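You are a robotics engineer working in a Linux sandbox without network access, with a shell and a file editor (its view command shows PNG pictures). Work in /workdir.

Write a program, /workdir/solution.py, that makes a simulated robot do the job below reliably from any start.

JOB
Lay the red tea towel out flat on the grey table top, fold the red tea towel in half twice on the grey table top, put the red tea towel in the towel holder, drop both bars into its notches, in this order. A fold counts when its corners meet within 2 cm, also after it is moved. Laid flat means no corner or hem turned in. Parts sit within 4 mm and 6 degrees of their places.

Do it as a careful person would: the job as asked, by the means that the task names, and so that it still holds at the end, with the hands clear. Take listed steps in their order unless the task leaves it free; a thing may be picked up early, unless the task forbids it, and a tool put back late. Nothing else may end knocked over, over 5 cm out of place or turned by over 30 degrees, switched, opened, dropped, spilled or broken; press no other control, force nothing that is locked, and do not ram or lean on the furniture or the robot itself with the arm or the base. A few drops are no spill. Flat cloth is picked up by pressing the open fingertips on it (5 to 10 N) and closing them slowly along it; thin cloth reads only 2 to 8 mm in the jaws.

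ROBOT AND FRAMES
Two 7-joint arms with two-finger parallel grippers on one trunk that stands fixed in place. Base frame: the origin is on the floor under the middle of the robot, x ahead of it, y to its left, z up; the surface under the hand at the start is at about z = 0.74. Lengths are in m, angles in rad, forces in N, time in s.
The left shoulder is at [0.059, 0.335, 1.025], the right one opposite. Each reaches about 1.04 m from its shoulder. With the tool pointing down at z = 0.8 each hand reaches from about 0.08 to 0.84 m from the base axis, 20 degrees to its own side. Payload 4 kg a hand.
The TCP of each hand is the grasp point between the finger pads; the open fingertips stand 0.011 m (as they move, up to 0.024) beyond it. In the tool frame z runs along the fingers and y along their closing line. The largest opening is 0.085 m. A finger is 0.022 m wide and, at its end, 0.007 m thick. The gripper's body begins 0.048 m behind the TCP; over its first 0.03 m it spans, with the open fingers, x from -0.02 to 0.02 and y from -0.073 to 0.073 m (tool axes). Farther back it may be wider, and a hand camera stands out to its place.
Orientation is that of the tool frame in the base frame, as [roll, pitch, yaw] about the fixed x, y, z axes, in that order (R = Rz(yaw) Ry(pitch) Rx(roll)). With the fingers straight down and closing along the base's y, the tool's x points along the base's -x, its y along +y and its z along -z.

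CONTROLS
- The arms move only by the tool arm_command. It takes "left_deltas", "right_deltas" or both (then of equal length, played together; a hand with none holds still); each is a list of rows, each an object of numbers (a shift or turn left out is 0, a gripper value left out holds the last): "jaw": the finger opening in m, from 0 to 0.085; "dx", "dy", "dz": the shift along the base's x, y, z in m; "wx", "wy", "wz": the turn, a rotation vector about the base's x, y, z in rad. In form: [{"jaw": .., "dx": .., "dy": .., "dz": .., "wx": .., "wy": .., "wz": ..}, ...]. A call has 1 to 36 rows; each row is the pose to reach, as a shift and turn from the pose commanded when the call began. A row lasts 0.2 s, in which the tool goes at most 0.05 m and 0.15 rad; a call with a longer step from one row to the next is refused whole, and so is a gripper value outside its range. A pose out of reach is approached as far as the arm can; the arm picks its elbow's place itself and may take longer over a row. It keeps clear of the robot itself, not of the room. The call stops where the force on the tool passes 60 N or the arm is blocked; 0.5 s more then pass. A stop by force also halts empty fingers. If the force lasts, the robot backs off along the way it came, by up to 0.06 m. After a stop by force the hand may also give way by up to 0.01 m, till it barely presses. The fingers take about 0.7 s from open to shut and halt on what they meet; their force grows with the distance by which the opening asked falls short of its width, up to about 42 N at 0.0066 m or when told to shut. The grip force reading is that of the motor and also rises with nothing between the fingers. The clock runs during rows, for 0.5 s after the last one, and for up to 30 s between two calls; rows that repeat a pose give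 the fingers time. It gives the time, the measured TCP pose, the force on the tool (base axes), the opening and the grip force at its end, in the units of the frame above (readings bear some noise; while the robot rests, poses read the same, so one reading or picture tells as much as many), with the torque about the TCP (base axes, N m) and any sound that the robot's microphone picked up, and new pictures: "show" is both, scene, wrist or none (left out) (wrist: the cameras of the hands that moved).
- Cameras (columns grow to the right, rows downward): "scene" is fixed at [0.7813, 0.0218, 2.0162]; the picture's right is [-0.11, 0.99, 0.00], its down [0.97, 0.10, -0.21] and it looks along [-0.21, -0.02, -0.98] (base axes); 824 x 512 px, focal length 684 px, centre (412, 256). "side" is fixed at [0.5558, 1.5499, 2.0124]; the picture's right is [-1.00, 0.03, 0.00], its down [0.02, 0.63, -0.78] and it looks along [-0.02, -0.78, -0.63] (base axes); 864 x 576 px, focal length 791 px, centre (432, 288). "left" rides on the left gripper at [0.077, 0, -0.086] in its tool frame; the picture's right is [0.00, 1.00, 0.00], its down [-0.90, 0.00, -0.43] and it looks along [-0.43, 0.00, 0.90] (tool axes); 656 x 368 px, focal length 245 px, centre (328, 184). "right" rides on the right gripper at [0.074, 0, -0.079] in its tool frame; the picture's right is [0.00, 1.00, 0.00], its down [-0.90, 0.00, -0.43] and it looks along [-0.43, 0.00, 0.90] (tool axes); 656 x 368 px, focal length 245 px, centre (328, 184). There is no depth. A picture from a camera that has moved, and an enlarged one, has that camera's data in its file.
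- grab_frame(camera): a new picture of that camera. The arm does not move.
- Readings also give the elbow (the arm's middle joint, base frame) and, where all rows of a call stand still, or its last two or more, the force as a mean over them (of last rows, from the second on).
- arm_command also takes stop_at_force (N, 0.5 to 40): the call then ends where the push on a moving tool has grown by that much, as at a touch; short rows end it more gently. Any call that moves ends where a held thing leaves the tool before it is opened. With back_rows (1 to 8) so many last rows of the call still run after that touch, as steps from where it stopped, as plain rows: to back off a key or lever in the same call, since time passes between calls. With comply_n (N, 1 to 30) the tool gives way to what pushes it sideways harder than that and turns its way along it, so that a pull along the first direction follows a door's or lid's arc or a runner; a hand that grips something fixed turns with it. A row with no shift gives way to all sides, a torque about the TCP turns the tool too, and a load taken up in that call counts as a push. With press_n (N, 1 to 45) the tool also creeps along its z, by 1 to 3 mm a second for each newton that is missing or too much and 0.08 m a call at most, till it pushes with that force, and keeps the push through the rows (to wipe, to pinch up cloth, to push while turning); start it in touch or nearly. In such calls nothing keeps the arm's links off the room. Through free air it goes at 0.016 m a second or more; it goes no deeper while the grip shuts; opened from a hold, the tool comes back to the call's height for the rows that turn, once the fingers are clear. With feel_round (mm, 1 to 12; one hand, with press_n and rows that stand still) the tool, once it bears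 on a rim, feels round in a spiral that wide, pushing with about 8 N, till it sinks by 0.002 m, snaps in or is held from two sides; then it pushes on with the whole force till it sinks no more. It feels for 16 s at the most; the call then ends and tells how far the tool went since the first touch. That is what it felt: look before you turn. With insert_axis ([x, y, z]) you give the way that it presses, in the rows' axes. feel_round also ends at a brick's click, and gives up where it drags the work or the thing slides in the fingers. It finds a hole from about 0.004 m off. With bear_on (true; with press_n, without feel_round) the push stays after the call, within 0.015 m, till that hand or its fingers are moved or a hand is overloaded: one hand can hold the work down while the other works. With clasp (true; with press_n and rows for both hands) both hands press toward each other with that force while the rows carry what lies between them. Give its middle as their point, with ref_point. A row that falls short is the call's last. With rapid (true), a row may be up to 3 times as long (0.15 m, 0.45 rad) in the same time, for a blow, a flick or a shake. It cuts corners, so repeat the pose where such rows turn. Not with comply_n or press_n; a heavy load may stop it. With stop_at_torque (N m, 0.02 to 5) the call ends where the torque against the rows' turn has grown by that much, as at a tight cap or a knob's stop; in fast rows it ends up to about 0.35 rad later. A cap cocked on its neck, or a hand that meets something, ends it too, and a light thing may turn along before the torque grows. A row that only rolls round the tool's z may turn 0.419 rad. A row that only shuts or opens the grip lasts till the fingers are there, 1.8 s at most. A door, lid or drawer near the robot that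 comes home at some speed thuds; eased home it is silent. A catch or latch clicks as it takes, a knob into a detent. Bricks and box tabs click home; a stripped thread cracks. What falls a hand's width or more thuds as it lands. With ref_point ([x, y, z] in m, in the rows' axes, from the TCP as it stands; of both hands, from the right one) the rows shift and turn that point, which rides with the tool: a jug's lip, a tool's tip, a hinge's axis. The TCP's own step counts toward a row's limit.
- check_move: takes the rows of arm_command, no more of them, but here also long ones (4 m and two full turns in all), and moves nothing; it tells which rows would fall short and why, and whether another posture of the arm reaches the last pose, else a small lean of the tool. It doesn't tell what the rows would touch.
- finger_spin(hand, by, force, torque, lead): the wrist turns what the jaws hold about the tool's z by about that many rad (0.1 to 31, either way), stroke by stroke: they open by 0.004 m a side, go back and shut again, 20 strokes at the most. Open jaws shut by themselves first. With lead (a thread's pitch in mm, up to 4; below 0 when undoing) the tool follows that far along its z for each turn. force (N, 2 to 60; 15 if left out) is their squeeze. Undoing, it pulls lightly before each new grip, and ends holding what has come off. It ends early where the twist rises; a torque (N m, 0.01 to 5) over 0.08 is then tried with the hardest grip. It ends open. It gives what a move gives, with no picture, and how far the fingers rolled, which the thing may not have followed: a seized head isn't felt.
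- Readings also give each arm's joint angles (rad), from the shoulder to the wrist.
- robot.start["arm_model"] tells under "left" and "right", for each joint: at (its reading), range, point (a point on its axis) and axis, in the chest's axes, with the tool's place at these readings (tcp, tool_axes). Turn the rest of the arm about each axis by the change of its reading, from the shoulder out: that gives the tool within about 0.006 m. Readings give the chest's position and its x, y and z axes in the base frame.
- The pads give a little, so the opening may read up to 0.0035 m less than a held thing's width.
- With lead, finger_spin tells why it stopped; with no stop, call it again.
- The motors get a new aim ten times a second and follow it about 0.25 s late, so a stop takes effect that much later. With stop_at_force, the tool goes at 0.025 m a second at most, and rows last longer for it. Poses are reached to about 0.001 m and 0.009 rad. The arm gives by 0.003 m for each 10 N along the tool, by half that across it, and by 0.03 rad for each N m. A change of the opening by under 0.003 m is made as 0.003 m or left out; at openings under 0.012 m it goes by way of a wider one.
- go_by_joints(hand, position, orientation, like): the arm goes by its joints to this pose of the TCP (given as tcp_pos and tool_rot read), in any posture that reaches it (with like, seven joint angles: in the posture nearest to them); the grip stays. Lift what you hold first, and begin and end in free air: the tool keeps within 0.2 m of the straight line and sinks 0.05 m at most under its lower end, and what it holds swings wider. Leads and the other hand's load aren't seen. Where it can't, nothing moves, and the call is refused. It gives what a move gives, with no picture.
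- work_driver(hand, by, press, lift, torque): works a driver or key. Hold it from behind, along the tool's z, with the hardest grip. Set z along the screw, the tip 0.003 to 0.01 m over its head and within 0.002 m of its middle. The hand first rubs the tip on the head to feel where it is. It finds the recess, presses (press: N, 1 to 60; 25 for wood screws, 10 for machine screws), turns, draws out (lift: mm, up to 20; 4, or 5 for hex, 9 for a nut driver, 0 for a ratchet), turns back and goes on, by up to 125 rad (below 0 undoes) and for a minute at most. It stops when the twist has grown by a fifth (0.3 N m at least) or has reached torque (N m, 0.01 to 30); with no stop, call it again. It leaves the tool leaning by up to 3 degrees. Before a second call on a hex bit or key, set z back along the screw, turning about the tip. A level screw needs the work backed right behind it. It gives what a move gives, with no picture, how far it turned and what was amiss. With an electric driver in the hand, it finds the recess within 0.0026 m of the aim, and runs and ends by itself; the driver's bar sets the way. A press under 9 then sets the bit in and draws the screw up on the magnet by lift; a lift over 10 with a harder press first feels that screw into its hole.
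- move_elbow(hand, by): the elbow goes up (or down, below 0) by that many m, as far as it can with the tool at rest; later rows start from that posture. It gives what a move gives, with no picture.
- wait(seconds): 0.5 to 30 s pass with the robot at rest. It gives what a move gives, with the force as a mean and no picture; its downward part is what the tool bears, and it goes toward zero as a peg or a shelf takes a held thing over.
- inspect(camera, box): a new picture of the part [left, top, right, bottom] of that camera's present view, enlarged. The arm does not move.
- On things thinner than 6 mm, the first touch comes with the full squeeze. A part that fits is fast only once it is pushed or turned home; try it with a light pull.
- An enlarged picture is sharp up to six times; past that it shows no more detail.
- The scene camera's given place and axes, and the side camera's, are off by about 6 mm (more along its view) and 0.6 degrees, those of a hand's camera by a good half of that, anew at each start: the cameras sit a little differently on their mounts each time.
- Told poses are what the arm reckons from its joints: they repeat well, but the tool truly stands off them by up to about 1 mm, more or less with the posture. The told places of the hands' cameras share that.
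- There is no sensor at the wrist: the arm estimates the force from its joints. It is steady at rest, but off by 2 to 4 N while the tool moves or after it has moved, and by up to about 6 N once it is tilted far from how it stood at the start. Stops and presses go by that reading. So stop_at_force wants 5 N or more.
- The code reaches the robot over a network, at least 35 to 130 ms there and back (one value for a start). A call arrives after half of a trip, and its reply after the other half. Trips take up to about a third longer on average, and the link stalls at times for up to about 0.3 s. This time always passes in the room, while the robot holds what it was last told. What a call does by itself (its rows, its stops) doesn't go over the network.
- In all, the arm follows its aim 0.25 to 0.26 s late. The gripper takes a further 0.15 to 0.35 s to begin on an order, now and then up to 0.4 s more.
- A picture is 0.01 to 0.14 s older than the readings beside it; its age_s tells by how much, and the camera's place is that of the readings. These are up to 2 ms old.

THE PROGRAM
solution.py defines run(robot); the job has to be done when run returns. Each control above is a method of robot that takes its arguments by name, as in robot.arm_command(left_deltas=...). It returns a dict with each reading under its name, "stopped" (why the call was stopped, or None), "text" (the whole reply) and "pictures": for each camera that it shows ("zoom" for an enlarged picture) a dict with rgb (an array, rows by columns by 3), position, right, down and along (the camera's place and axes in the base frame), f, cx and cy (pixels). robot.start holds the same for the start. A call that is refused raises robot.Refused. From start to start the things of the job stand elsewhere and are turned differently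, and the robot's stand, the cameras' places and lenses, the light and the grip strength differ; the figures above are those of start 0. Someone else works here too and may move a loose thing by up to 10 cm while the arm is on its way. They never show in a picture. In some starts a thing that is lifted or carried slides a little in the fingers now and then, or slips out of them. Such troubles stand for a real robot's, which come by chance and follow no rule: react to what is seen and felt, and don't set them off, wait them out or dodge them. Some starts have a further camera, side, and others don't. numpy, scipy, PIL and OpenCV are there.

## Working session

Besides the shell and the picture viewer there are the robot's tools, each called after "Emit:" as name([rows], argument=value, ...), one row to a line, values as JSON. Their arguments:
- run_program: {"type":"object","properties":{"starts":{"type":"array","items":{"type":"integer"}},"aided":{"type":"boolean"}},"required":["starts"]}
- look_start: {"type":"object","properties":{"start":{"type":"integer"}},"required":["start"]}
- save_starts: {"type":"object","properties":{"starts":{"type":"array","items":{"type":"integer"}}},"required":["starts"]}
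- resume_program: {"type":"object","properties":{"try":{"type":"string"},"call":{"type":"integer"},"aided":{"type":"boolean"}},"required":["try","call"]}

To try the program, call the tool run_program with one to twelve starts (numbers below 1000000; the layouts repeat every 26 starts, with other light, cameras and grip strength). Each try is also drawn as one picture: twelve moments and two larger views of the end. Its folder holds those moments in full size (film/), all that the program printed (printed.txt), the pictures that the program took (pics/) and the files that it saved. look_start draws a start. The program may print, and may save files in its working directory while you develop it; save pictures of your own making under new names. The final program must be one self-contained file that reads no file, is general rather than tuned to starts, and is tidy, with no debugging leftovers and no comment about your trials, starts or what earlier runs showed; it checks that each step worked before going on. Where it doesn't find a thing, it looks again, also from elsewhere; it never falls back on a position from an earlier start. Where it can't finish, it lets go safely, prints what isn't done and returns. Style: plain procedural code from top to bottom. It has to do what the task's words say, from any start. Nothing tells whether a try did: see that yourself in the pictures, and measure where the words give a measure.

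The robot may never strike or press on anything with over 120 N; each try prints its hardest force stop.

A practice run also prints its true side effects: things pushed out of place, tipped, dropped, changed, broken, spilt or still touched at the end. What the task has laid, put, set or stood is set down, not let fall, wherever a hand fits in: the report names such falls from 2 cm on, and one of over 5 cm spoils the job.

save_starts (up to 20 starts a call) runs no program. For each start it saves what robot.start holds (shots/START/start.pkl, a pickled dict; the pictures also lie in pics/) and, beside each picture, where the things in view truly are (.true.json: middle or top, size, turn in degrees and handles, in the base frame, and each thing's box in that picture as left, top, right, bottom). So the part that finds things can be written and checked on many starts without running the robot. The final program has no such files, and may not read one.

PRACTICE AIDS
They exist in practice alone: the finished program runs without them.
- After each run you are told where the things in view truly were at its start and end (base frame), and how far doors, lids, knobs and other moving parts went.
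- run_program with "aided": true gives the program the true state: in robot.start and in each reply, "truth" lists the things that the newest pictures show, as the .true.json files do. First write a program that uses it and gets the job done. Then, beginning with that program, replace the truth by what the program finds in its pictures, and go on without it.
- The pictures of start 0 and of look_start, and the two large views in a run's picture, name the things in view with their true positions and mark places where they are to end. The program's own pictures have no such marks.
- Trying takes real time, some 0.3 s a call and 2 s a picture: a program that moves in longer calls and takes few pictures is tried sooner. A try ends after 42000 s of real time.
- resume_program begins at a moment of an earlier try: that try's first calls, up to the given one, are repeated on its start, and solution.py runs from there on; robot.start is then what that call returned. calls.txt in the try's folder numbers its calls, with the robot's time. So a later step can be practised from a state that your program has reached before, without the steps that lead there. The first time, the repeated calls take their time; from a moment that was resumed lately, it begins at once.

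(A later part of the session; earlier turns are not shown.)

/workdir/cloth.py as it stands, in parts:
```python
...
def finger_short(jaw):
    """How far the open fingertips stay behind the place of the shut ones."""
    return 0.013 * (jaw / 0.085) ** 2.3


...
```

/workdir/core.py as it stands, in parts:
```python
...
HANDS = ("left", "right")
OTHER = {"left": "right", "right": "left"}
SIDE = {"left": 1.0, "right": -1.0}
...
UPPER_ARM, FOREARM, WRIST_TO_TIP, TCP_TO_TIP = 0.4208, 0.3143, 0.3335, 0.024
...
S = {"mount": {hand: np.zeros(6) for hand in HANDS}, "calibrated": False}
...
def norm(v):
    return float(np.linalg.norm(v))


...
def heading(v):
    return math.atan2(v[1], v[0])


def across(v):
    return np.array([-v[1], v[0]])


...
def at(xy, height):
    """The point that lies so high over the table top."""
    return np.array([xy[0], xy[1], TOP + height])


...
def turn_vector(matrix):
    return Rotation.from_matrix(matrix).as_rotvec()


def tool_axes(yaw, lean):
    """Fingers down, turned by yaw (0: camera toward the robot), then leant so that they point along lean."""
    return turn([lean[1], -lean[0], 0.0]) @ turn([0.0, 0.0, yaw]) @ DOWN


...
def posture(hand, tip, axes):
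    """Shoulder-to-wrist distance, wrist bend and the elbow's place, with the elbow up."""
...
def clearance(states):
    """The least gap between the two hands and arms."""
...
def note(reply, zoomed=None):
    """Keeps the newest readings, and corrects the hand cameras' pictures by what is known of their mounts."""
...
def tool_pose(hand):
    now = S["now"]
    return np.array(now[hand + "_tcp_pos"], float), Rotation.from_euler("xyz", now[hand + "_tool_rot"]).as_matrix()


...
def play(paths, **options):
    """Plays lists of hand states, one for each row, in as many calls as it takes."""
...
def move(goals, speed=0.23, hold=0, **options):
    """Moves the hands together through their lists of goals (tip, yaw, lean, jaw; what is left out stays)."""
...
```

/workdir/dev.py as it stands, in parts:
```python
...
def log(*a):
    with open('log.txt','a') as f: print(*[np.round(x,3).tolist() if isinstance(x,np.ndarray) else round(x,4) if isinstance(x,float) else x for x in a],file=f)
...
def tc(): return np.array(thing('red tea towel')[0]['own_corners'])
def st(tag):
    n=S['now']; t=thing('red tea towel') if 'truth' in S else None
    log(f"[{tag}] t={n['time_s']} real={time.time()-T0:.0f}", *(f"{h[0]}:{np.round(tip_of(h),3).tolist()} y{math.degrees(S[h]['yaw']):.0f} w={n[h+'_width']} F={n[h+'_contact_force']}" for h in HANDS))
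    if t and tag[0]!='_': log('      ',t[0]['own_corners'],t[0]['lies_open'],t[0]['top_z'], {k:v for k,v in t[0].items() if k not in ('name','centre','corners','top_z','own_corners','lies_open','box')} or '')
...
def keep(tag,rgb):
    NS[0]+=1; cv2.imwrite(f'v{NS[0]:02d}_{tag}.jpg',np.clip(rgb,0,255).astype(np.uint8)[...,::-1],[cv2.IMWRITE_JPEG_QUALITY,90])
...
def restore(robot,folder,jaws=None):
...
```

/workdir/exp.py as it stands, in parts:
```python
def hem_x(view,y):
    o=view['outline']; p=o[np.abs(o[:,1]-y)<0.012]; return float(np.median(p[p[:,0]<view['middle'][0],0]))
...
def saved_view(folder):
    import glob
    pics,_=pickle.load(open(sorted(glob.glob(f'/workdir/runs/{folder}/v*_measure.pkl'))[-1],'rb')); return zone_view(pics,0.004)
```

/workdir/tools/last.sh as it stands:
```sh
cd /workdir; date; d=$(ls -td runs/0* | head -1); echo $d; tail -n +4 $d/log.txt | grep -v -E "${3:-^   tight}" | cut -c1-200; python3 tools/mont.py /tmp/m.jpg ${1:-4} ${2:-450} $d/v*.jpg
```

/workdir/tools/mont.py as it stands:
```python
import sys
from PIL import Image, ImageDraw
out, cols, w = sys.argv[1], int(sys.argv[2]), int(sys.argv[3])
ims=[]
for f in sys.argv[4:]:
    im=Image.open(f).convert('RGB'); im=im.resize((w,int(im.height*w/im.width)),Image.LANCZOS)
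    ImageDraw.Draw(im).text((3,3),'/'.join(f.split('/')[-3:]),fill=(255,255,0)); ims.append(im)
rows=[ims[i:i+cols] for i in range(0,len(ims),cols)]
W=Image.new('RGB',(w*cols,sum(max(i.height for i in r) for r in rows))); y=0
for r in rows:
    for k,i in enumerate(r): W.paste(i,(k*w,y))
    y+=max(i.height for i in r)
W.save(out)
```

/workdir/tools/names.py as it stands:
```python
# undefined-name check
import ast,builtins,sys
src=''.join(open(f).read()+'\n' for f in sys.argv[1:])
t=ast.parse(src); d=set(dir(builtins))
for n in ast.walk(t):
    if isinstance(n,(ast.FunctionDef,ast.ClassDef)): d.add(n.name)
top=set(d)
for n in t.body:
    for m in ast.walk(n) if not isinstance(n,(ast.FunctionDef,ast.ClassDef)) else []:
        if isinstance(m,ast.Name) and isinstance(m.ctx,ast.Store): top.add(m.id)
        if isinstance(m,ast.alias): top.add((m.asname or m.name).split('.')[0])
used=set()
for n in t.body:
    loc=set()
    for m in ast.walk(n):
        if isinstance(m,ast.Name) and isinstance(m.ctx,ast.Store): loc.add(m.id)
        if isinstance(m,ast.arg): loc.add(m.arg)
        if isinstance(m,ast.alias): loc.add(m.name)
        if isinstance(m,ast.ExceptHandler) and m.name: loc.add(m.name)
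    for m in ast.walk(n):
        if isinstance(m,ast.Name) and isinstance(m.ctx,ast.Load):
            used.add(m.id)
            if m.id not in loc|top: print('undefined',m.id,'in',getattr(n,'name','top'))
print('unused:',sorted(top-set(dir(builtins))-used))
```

View /tmp/m.jpg

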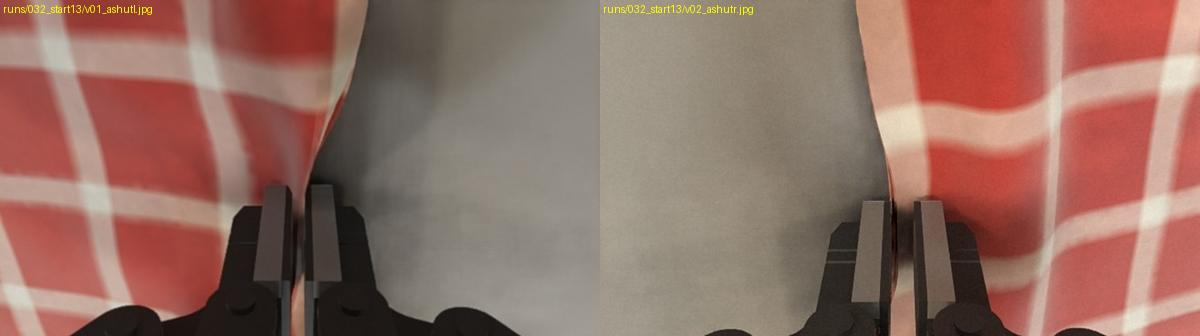

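```bash
cd /workdir; python3 - <<'E'
from PIL import Image
a=Image.open('runs/030_start13/v19_fold2.jpg').crop((200,120,460,240)).resize((1040,480),Image.LANCZOS)
b=Image.open('runs/030_start7/v28_stack.jpg'); print(b.size); b=b.resize((1040,int(1040*b.height/b.width)),Image.LANCZOS)
W=Image.new('RGB',(1040,480+b.height)); W.paste(a,(0,0)); W.paste(b,(0,480)); W.save('/tmp/m.jpg',quality=92)
E
```

```text
(864, 576)
```

View /tmp/m.jpg

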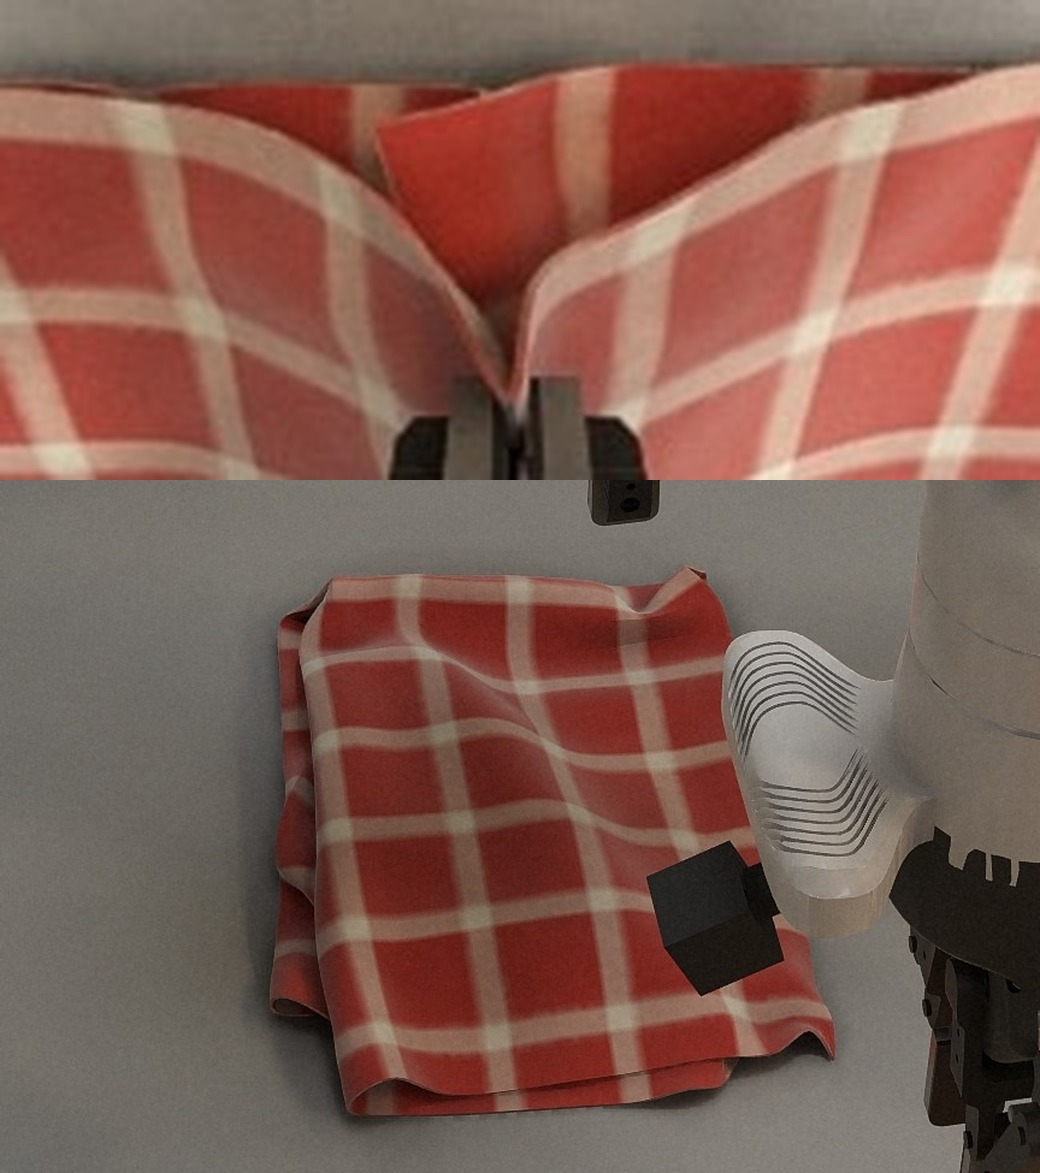

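```bash
cd /workdir; cat >> exp.py <<'E'
def jz(h,tag): keep(tag,note(S['robot'].inspect(camera=h,box=[258,150,398,229]))['pictures']['zoom']['rgb'])
def tryit(f,*a,**k):
    try: return f(*a,**k)
    except Retry as e: log('RETRY',str(e)[:70])
def fold2_pose(box,gap,in_in=0.018,in_out=0.022,li=0.2,lo=0.15):
    middle,way=box['middle'],box['way']; outer='left' if S['table']['middle']>-0.03 else 'right'; inner,out=OTHER[outer],-across(way)
    spots={outer:middle+out*(box['breadth']/2-in_out),inner:middle-out*(box['breadth']/2-in_in)}
    yaws={outer:heading(out)+math.pi,inner:heading(out)+math.pi-SIDE[inner]*math.pi}; leans={outer:-out*lo,inner:out*li}
    move({h:[{"tip":at(spots[h]+SIDE[h]*way*0.09,0.08),"yaw":yaws[h],"lean":leans[h],"jaw":gap},{'tip':at(spots[h],0.05)},{'tip':at(spots[h],0.02)},{'tip':at(spots[h],0.008-finger_short(gap)+0.011*math.sin(norm(leans[h])))}] for h in HANDS})
    return spots,inner,outer
BOX13=dict(middle=np.array([.456,.19]),way=np.array([0,1.]),length=.494,breadth=.1785)
E
cat > solution.py <<'E'
for f in ('core','find','cloth','fold','bars','main','dev','exp'): exec(open(f'/workdir/{f}.py').read())
def run(robot):
    restore(robot,'030_start13')
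    spots,inner,outer=fold2_pose(BOX13,0.05)
    for jawlist in ([.05]*6+[.043,.036,.029,.022,.022],[.016,.01,.01],[.005,.005]):
        play({h:[{**S[h],'jaw':j} for j in jawlist] for h in HANDS},press_n=8); st('shut'); jz(inner,'c')
    for z in (0.07,0.265):
        tryit(move,{h:{'tip':at(spots[h]-[0,z*0.5],z)} for h in HANDS},speed=0.15); st('lift'); jz(inner,'l')
    tryit(move,{h:[{'jaw':0.0},{},{},{}] for h in HANDS}); st('full'); jz(inner,'f')
E
python3 tools/names.py core.py find.py cloth.py fold.py bars.py main.py dev.py exp.py solution.py | grep undef
```

```text
(no output)
```

Emit:
resume_program(try="030_start13", call=64, aided=true)

```text
start 13: the program ran to its end; ended at 224 s after 13 calls; force stops 0; side effects: red towel is still touched; picture: runs/033_start13/film.png
truly, at the start (base frame, m): red tea towel middle [0.476, 0.128, 0.765], its own corners [[0.43, 0.209, 0.746], [0.386, 0.098, 0.741], [0.46, 0.003, 0.782], [0.596, 0.232, 0.741]], 19% lying open; grey table top top [0.628, -0.024, 0.74], turned -90.0 degrees; towel holder top [0.568, -0.324, 0.748], turned -90.0 degrees; dark wooden bar middle [0.334, -0.237, 0.751], turned 6.0 degrees; dark wooden bar middle [0.403, -0.319, 0.751], turned -180.0 degrees; towel holder middle [0.568, -0.324, 0.77], turned -90.0 degrees
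truly, at the end (base frame, m): red tea towel middle [0.407, 0.059, 0.876], its own corners [[0.331, 0.08, 0.787], [0.354, 0.087, 0.79], [0.32, 0.083, 0.766], [0.315, 0.031, 0.79]], 8% lying open; grey table top top [0.628, -0.024, 0.74], turned -90.0 degrees; towel holder top [0.568, -0.324, 0.748], turned -90.0 degrees; dark wooden bar middle [0.334, -0.237, 0.751], turned 6.0 degrees; dark wooden bar middle [0.403, -0.319, 0.751], turned -180.0 degrees
```

```bash
bash /workdir/tools/last.sh 3 560
```

```text
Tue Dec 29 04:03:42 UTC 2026
runs/033_start13
[shut] t=206.5 real=66 l:[0.524, 0.189, 0.743] y180 w=0.0204 F=[0.2, -1.1, 7.3] r:[0.389, 0.192, 0.745] y360 w=0.0204 F=[-1.6, -1.1, 8.0]
       [[0.378, 0.425, 0.754], [0.382, 0.419, 0.75], [0.371, -0.043, 0.741], [0.371, -0.038, 0.743]] 0.48 0.758 
[shut] t=209.5 real=101 l:[0.524, 0.189, 0.743] y180 w=0.0111 F=[0.5, 0.4, 7.0] r:[0.389, 0.192, 0.745] y360 w=0.0087 F=[-2.4, 0.1, 6.3]
       [[0.366, 0.41, 0.751], [0.38, 0.414, 0.748], [0.366, -0.031, 0.741], [0.366, -0.027, 0.743]] 0.46 0.761 
[shut] t=211.6 real=126 l:[0.524, 0.19, 0.743] y180 w=0.0087 F=[-0.5, 1.7, 9.9] r:[0.389, 0.192, 0.745] y360 w=0.0036 F=[-1.9, 0.2, 7.5]
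       [[0.366, 0.409, 0.75], [0.379, 0.414, 0.748], [0.366, -0.031, 0.741], [0.366, -0.027, 0.743]] 0.46 0.761 
   off left 0.0046 stopped in row 3 (left hand): the held thing left the tool;  []
   off right 0.0068 stopped in row 3 (left hand): the held thing left the tool;  []
RETRY stopped in row 3 (left hand): the held thing left the tool; the comman
[lift] t=213.2 real=147 l:[0.522, 0.155, 0.806] y180 w=0.0039 F=[-0.8, 0.4, -0.2] r:[0.383, 0.153, 0.804] y360 w=0.0027 F=[-2.2, 1.1, -1.2]
       [[0.353, 0.352, 0.748], [0.374, 0.359, 0.75], [0.366, -0.034, 0.741], [0.366, -0.03, 0.743]] 0.4 0.818 
[lift] t=217.2 real=185 l:[0.523, 0.058, 1.005] y180 w=0.0039 F=[-1.5, -0.1, 1.0] r:[0.383, 0.058, 1.004] y360 w=0.0027 F=[-2.7, 1.0, -1.9]
       [[0.333, 0.078, 0.786], [0.355, 0.085, 0.789], [0.317, 0.077, 0.766], [0.317, 0.022, 0.79]] 0.09 1.018 
[full] t=223.6 real=234 l:[0.523, 0.058, 1.005] y180 w=0.0 F=[-1.5, -0.1, 0.9] r:[0.383, 0.058, 1.005] y360 w=0.0027 F=[-2.7, 1.0, -1.8]
       [[0.331, 0.08, 0.787], [0.354, 0.087, 0.79], [0.32, 0.083, 0.766], [0.315, 0.031, 0.79]] 0.08 1.018 
```

View /tmp/m.jpg

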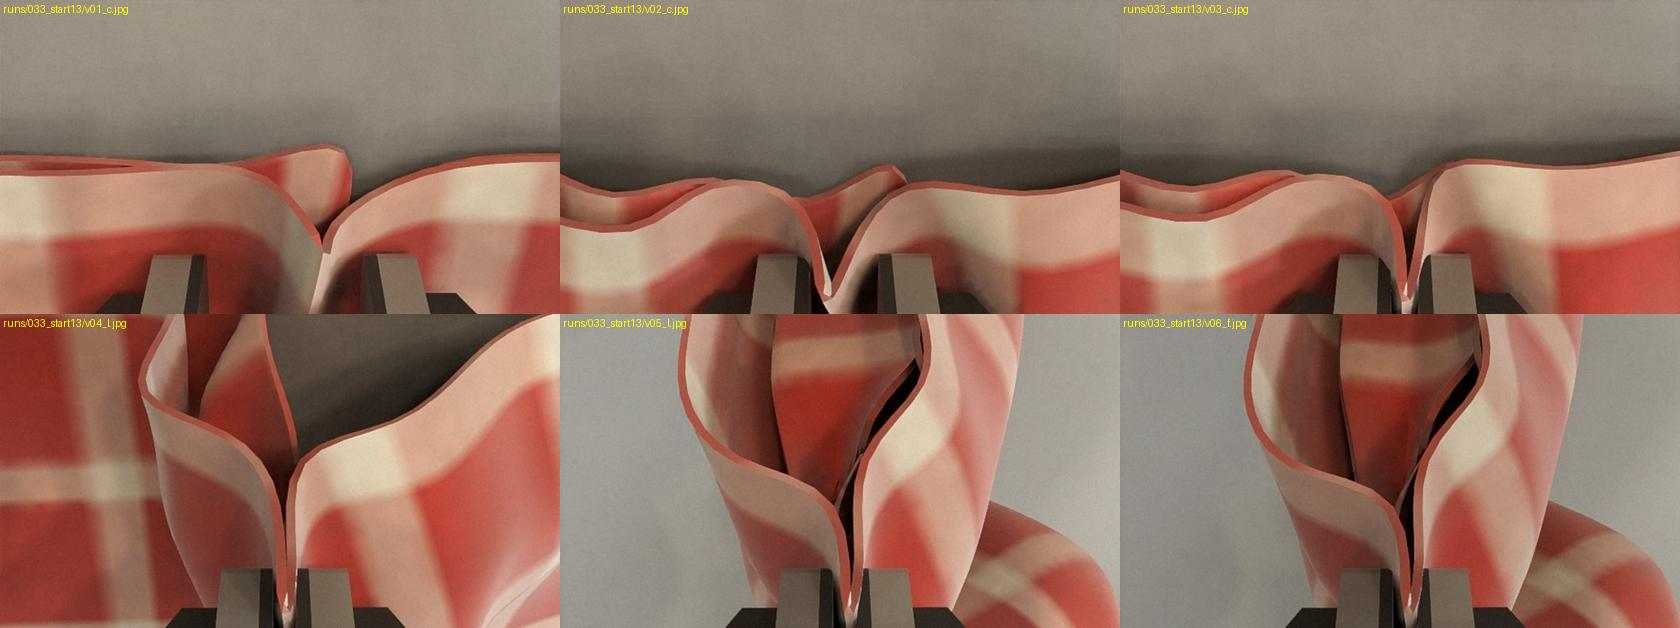

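```bash
cd /workdir
cat > solution.py <<'E'
for f in ('core','find','cloth','fold','bars','main','dev','exp'): exec(open(f'/workdir/{f}.py').read())
def run(robot):
    restore(robot,'030_start13'); view=saved_view('030_start13'); h='right'
    e=np.array([hem_x(view,0.19),0.19]); gap=0.05; xy=e+[0.004,0]
    move({'left':{'tip':at([0.55,0.45],0.15)},h:[{'tip':at(xy,0.06),'yaw':2*math.pi,'lean':(-0.05,0),'jaw':gap},{'tip':at(xy,0.02)},{'tip':at(xy,0.008-finger_short(gap))}]})
    jz(h,'before')
    a=dict(S[h]); play({h:[{**a,'tip':a['tip']+[d,0,0]} for d in [0]*5+list(np.linspace(0,0.02,6))+[0.02]]},press_n=6); st('slid'); jz(h,'slid')
    move({h:[{'tip':at(S[h]['tip'],0.012)},{'tip':at(xy,0.012),'lean':(0.2,0)}]},speed=0.1); st('up'); jz(h,'up')
    move({h:{'tip':at(xy,0.008-finger_short(gap))}},speed=0.1)
    play({h:[{**S[h],'jaw':gap*k} for k in [1.0]*5+[.86,.72,.57,.43,.43]]},press_n=7); st('half'); jz(h,'half')
    play({h:[{**S[h],'jaw':gap*k} for k in [.29,.14,0,0]]},press_n=7); st('shut'); jz(h,'shut')
    tryit(move,{h:{'tip':at(xy,0.08)}},speed=0.15); st('lift'); jz(h,'lift')
E
python3 tools/names.py core.py find.py cloth.py fold.py bars.py main.py dev.py exp.py solution.py | grep undef
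```

```text
(no output)
```

Emit:
resume_program(try="030_start13", call=64, aided=true)

```text
start 13: the program ran to its end; ended at 216 s after 13 calls; force stops 0; side effects: red towel is still touched; picture: runs/034_start13/film.png
truly, at the start (base frame, m): red tea towel middle [0.476, 0.128, 0.765], its own corners [[0.43, 0.209, 0.746], [0.386, 0.098, 0.741], [0.46, 0.003, 0.782], [0.596, 0.232, 0.741]], 19% lying open; grey table top top [0.628, -0.024, 0.74], turned -90.0 degrees; towel holder top [0.568, -0.324, 0.748], turned -90.0 degrees; dark wooden bar middle [0.334, -0.237, 0.751], turned 6.0 degrees; dark wooden bar middle [0.403, -0.319, 0.751], turned -180.0 degrees; towel holder middle [0.568, -0.324, 0.77], turned -90.0 degrees
truly, at the end (base frame, m): red tea towel middle [0.444, 0.189, 0.75], its own corners [[0.331, 0.399, 0.746], [0.376, 0.425, 0.751], [0.374, -0.054, 0.741], [0.338, -0.017, 0.741]], 50% lying open; grey table top top [0.628, -0.024, 0.74], turned -90.0 degrees; towel holder top [0.568, -0.324, 0.748], turned -90.0 degrees; dark wooden bar middle [0.334, -0.237, 0.751], turned 6.0 degrees; dark wooden bar middle [0.403, -0.319, 0.751], turned -180.0 degrees; scrap dish middle [0.393, 0.584, 0.751], turned -90.0 degrees; tap handle middle [0.478, 0.724, 0.892], turned -90.0 degrees; ribbed cover nut middle [0.518, 0.724, 0.852], turned -90.0 degrees; leaflet middle [0.796, 0.724, 0.873], turned -90.0 degrees
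```

```bash
bash /workdir/tools/last.sh 3 500
```

```text
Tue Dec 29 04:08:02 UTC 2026
runs/034_start13
[slid] t=205.8 real=37 l:[0.55, 0.45, 0.89] y90 w=0.0852 F=[-2.7, 0.3, -1.4] r:[0.385, 0.192, 0.741] y360 w=0.0504 F=[-4.7, 1.5, 5.9]
       [[0.372, 0.433, 0.754], [0.377, 0.428, 0.751], [0.374, -0.055, 0.741], [0.374, -0.05, 0.743]] 0.51 0.754 
[up] t=207.3 real=48 l:[0.55, 0.45, 0.89] y90 w=0.0852 F=[-2.1, 0.9, -1.4] r:[0.367, 0.188, 0.748] y360 w=0.0501 F=[-2.0, 1.2, -2.1]
       [[0.372, 0.433, 0.754], [0.377, 0.428, 0.751], [0.374, -0.055, 0.741], [0.374, -0.05, 0.743]] 0.51 0.754 
[half] t=211.3 real=66 l:[0.55, 0.45, 0.89] y90 w=0.0852 F=[-2.1, 0.8, -1.3] r:[0.367, 0.191, 0.743] y360 w=0.0189 F=[-2.5, 0.0, 7.9]
       [[0.372, 0.433, 0.754], [0.377, 0.428, 0.75], [0.374, -0.055, 0.741], [0.374, -0.05, 0.743]] 0.51 0.754 
[shut] t=213.7 real=81 l:[0.55, 0.45, 0.89] y90 w=0.0852 F=[-2.1, 0.8, -1.4] r:[0.368, 0.19, 0.743] y360 w=0.0021 F=[-2.4, -0.9, 6.2]
       [[0.361, 0.421, 0.751], [0.374, 0.427, 0.749], [0.374, -0.054, 0.741], [0.369, -0.042, 0.741]] 0.49 0.757 
[lift] t=215.8 real=94 l:[0.55, 0.45, 0.89] y90 w=0.0852 F=[-2.0, 1.1, -1.9] r:[0.366, 0.189, 0.814] y360 w=0.0021 F=[-1.1, 1.7, -1.2]
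       [[0.331, 0.399, 0.746], [0.376, 0.425, 0.751], [0.374, -0.054, 0.741], [0.338, -0.017, 0.741]] 0.5 0.827 
```

View /tmp/m.jpg

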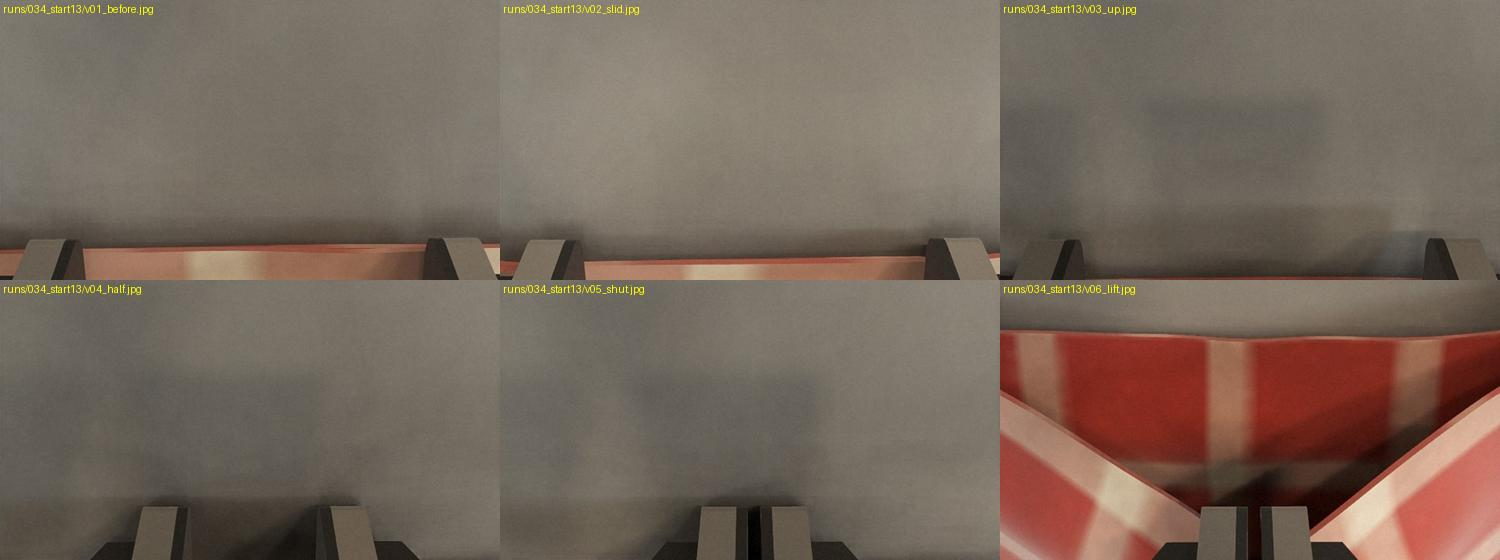

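```bash
cd /workdir; cat >> exp.py <<'E'
def ridge(spots,gaps_,push,leans=None,rows=8,tag='r'):
    yaws={'left':math.pi,'right':2*math.pi}; leans=leans or dict(left=0,right=0)
    move({h:[{'tip':at(spots[h],0.05),'yaw':yaws[h],'lean':(leans[h],0),'jaw':gaps_[h]},{'tip':at(spots[h],0.02)},{'tip':at(spots[h],0.008-finger_short(gaps_[h])+0.011*abs(leans[h]))}] for h in spots})
    play({h:[{**S[h],'jaw':gaps_[h]*k} for k in [1.0]*6+list(np.linspace(1,0,rows)[1:])+[0.0]] for h in spots},press_n=push); st('shut')
    if 'right' in spots: jz('right',tag)
E
cat > solution.py <<'E'
for f in ('core','find','cloth','fold','bars','main','dev','exp'): exec(open(f'/workdir/{f}.py').read())
def run(robot):
    restore(robot,'030_start13'); view=saved_view('030_start13')
    ridge({h:np.array([hem_x(view,0.19+SIDE[h]*.099)+0.018,0.19+SIDE[h]*.099]) for h in HANDS},dict(left=.04,right=.05),8)
    tryit(move,{h:[{'jaw':0.05},{},{},{'tip':at(S[h]['tip'],0.04)}] for h in HANDS}); c=tc()
    ridge({'left':c[0,:2]+[0.02,-0.074],'right':c[3,:2]+[0.02,0.074]},dict(left=.04,right=.05),16)
    tryit(move,{h:{'tip':at(S[h]['tip'],0.07)} for h in HANDS},speed=0.15); st('lift'); jz('right','lift')
E
python3 tools/names.py core.py find.py cloth.py fold.py bars.py main.py dev.py exp.py solution.py | grep undef
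```

```text
(no output)
```

Emit:
resume_program(try="030_start13", call=64, aided=true)

```text
start 13: the program ran to its end; ended at 224 s after 9 calls; force stops 0; side effects: red towel is still touched; picture: runs/035_start13/film.png
truly, at the start (base frame, m): red tea towel middle [0.476, 0.128, 0.765], its own corners [[0.43, 0.209, 0.746], [0.386, 0.098, 0.741], [0.46, 0.003, 0.782], [0.596, 0.232, 0.741]], 19% lying open; grey table top top [0.628, -0.024, 0.74], turned -90.0 degrees; towel holder top [0.568, -0.324, 0.748], turned -90.0 degrees; dark wooden bar middle [0.334, -0.237, 0.751], turned 6.0 degrees; dark wooden bar middle [0.403, -0.319, 0.751], turned -180.0 degrees; towel holder middle [0.568, -0.324, 0.77], turned -90.0 degrees
truly, at the end (base frame, m): red tea towel middle [0.431, 0.19, 0.765], its own corners [[0.353, 0.363, 0.754], [0.37, 0.354, 0.749], [0.345, 0.019, 0.741], [0.357, 0.028, 0.744]], 40% lying open; grey table top top [0.628, -0.024, 0.74], turned -90.0 degrees; towel holder top [0.568, -0.324, 0.748], turned -90.0 degrees; dark wooden bar middle [0.334, -0.237, 0.751], turned 6.0 degrees; dark wooden bar middle [0.403, -0.319, 0.751], turned -180.0 degrees; scrap dish middle [0.393, 0.584, 0.751], turned -90.0 degrees; tap handle middle [0.478, 0.724, 0.892], turned -90.0 degrees; ribbed cover nut middle [0.518, 0.724, 0.852], turned -90.0 degrees; towel holder middle [0.568, -0.324, 0.77], turned -90.0 degrees
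```

```bash
bash /workdir/tools/last.sh 3 500
```

```text
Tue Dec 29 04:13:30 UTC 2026
runs/035_start13
[shut] t=207.9 real=59 l:[0.382, 0.289, 0.742] y180 w=0.0 F=[-1.8, 1.1, 8.2] r:[0.382, 0.095, 0.743] y360 w=0.0087 F=[-3.7, 2.6, 9.4]
       [[0.362, 0.42, 0.754], [0.366, 0.415, 0.75], [0.355, -0.032, 0.741], [0.356, -0.025, 0.743]] 0.48 0.762 
[shut] t=222.5 real=191 l:[0.389, 0.352, 0.742] y180 w=0.0051 F=[-1.3, 0.2, 18.1] r:[0.378, 0.046, 0.744] y360 w=0.0087 F=[-3.0, 5.1, 15.8]
       [[0.358, 0.402, 0.758], [0.366, 0.4, 0.751], [0.355, -0.026, 0.741], [0.357, -0.011, 0.749]] 0.46 0.763 
   off right 0.0103  []
[lift] t=224.3 real=216 l:[0.387, 0.351, 0.803] y180 w=0.0045 F=[0.5, -3.9, -1.1] r:[0.376, 0.043, 0.8] y360 w=0.0051 F=[-1.4, 7.4, -1.3]
       [[0.353, 0.363, 0.753], [0.371, 0.353, 0.749], [0.345, 0.019, 0.741], [0.357, 0.028, 0.744]] 0.4 0.821 
```

View /tmp/m.jpg

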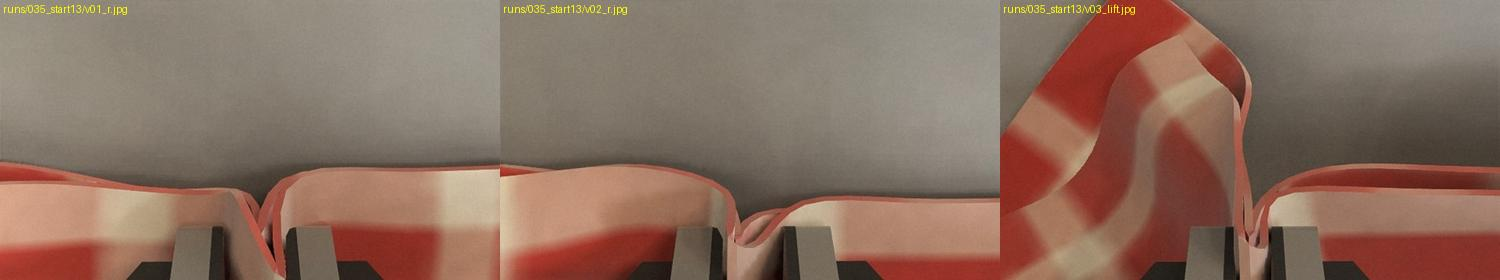

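```bash
cd /workdir
cat > solution.py <<'E'
for f in ('core','find','cloth','fold','bars','main','dev','exp'): exec(open(f'/workdir/{f}.py').read())
def rows_to(h,states):
    tcp,axes=tool_pose(h); out=[]
    for s in states:
        aim=tool_axes(s['yaw'],s['lean']); step=np.r_[s['tip']-TCP_TO_TIP*aim[:,2]-tcp,turn_vector(aim@axes.T)]
        out.append(dict(zip(('dx','dy','dz','wx','wy','wz'),map(float,step))))
    return out
def run(robot):
    restore(robot,'030_start13')
    for y,z in ((0.19,0.03),(0.19,0.27),(0.02,0.27),(0.02,0.03)):
        move({'left':{'tip':at([.53,y+.12],z),'yaw':math.pi,'lean':(0,0),'jaw':0.0},'right':{'tip':at([.39,y-.12],z),'yaw':2*math.pi,'lean':(0,0),'jaw':0.0}})
        log('elbows',[(np.round(S['now'][h+'_elbow'],2).tolist(),posture(h,S[h]['tip'],tool_axes(S[h]['yaw'],S[h]['lean']))[2].round(2).tolist()) for h in HANDS])
        for a,b,to,ti in ((0,0,0,0),(0,.2,0,0),(.15,.2,0,0),(0,0,.15,.15),(0,0,.3,.3),(0,0,0,.5),(0,0,.5,0),(.08,.08,.2,.2)):
            spans=[0.24]+list(np.arange(0.22,0.069,-0.01))
            L=[dict(tip=at([.53,y+(0.12 if i==0 else 0)],z),yaw=math.pi,lean=np.array([-a,-to])) for i,s in enumerate(spans)]
            R=[dict(tip=at([.53-s,y-(0.12 if i==0 else 0)],z),yaw=2*math.pi,lean=np.array([b,ti])) for i,s in enumerate(spans)]
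            t=robot.check_move(left_deltas=rows_to('left',L),right_deltas=rows_to('right',R))['text']
            m=re.search(r'rows? (\d+)',t); k=int(m.group(1))-1 if m else len(spans)-1
            log(y,z,(a,b,to,ti),'span',round(float(spans[k]),3),'model',int(1000*clearance({'left':L[k],'right':R[k]})),'meet' if 'meet' in t else t[:110].replace('\n',' '))
E
python3 tools/names.py core.py find.py cloth.py fold.py bars.py main.py dev.py exp.py solution.py | grep undef
```

```text
(no output)
```

Emit:
resume_program(try="030_start13", call=64)

```text
start 13: the program ran to its end; ended at 212 s after 36 calls; force stops 0; side effects: none; picture: runs/036_start13/film.png
truly, at the start (base frame, m): red tea towel middle [0.476, 0.128, 0.765], its own corners [[0.43, 0.209, 0.746], [0.386, 0.098, 0.741], [0.46, 0.003, 0.782], [0.596, 0.232, 0.741]], 19% lying open; grey table top top [0.628, -0.024, 0.74], turned -90.0 degrees; towel holder top [0.568, -0.324, 0.748], turned -90.0 degrees; dark wooden bar middle [0.334, -0.237, 0.751], turned 6.0 degrees; dark wooden bar middle [0.403, -0.319, 0.751], turned -180.0 degrees; towel holder middle [0.568, -0.324, 0.77], turned -90.0 degrees
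truly, at the end (base frame, m): red tea towel middle [0.451, 0.189, 0.742], its own corners [[0.373, 0.437, 0.755], [0.377, 0.431, 0.751], [0.375, -0.06, 0.741], [0.375, -0.055, 0.743]], 51% lying open; grey table top top [0.628, -0.024, 0.74], turned -90.0 degrees; towel holder top [0.568, -0.324, 0.748], turned -90.0 degrees; dark wooden bar middle [0.334, -0.237, 0.751], turned 6.0 degrees; dark wooden bar middle [0.403, -0.319, 0.751], turned -180.0 degrees; towel holder middle [0.568, -0.324, 0.77], turned -90.0 degrees
```

```bash
cd /workdir; d=$(ls -td runs/0* | head -1); tail -n +4 $d/log.txt | cut -c1-180
```

```text
elbows [([0.33, 0.2, 1.32], [0.33, 0.32, 1.35]), ([0.36, -0.19, 1.28], [0.25, -0.1, 1.32])]
0.19 0.03 (0, 0, 0, 0) span 0.12 model -26 meet
0.19 0.03 (0, 0.2, 0, 0) span 0.07 model -46 every row is in reach
0.19 0.03 (0.15, 0.2, 0, 0) span 0.07 model -29 every row is in reach
0.19 0.03 (0, 0, 0.15, 0.15) span 0.07 model -22 every row is in reach
0.19 0.03 (0, 0, 0.3, 0.3) span 0.07 model -6 every row is in reach
0.19 0.03 (0, 0, 0, 0.5) span 0.07 model -6 every row is in reach
0.19 0.03 (0, 0, 0.5, 0) span 0.07 model -6 every row is in reach
0.19 0.03 (0.08, 0.08, 0.2, 0.2) span 0.07 model -2 every row is in reach
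elbows [([0.23, 0.23, 1.4], [0.22, 0.32, 1.41]), ([0.3, -0.23, 1.36], [0.19, -0.17, 1.39])]
0.19 0.27 (0, 0, 0, 0) span 0.21 model -22 meet
0.19 0.27 (0, 0.2, 0, 0) span 0.17 model -10 meet
0.19 0.27 (0.15, 0.2, 0, 0) span 0.18 model -6 meet
0.19 0.27 (0, 0, 0.15, 0.15) span 0.07 model -22 every row is in reach
0.19 0.27 (0, 0, 0.3, 0.3) span 0.07 model -6 every row is in reach
0.19 0.27 (0, 0, 0, 0.5) span 0.07 model -6 every row is in reach
0.19 0.27 (0, 0, 0.5, 0) span 0.07 model -6 every row is in reach
0.19 0.27 (0.08, 0.08, 0.2, 0.2) span 0.07 model -2 every row is in reach
elbows [([0.22, 0.16, 1.38], [0.24, 0.26, 1.4]), ([0.22, -0.36, 1.41], [0.14, -0.27, 1.43])]
0.02 0.27 (0, 0, 0, 0) span 0.21 model 22 meet
0.02 0.27 (0, 0.2, 0, 0) span 0.17 model 36 meet
0.02 0.27 (0.15, 0.2, 0, 0) span 0.21 model 73 meet
0.02 0.27 (0, 0, 0.15, 0.15) span 0.07 model -22 every row is in reach
0.02 0.27 (0, 0, 0.3, 0.3) span 0.07 model -6 every row is in reach
0.02 0.27 (0, 0, 0, 0.5) span 0.07 model -6 every row is in reach
0.02 0.27 (0, 0, 0.5, 0) span 0.07 model -6 every row is in reach
0.02 0.27 (0.08, 0.08, 0.2, 0.2) span 0.07 model -2 every row is in reach
elbows [([0.29, 0.11, 1.3], [0.33, 0.22, 1.33]), ([0.34, -0.31, 1.34], [0.26, -0.19, 1.37])]
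0.02 0.03 (0, 0, 0, 0) span 0.15 model 3 meet
0.02 0.03 (0, 0.2, 0, 0) span 0.1 model -19 meet
0.02 0.03 (0.15, 0.2, 0, 0) span 0.1 model 0 meet
0.02 0.03 (0, 0, 0.15, 0.15) span 0.07 model -22 every row is in reach
0.02 0.03 (0, 0, 0.3, 0.3) span 0.07 model -6 every row is in reach
0.02 0.03 (0, 0, 0, 0.5) span 0.07 model -6 every row is in reach
0.02 0.03 (0, 0, 0.5, 0) span 0.07 model -6 every row is in reach
0.02 0.03 (0.08, 0.08, 0.2, 0.2) span 0.07 model -2 every row is in reach
```

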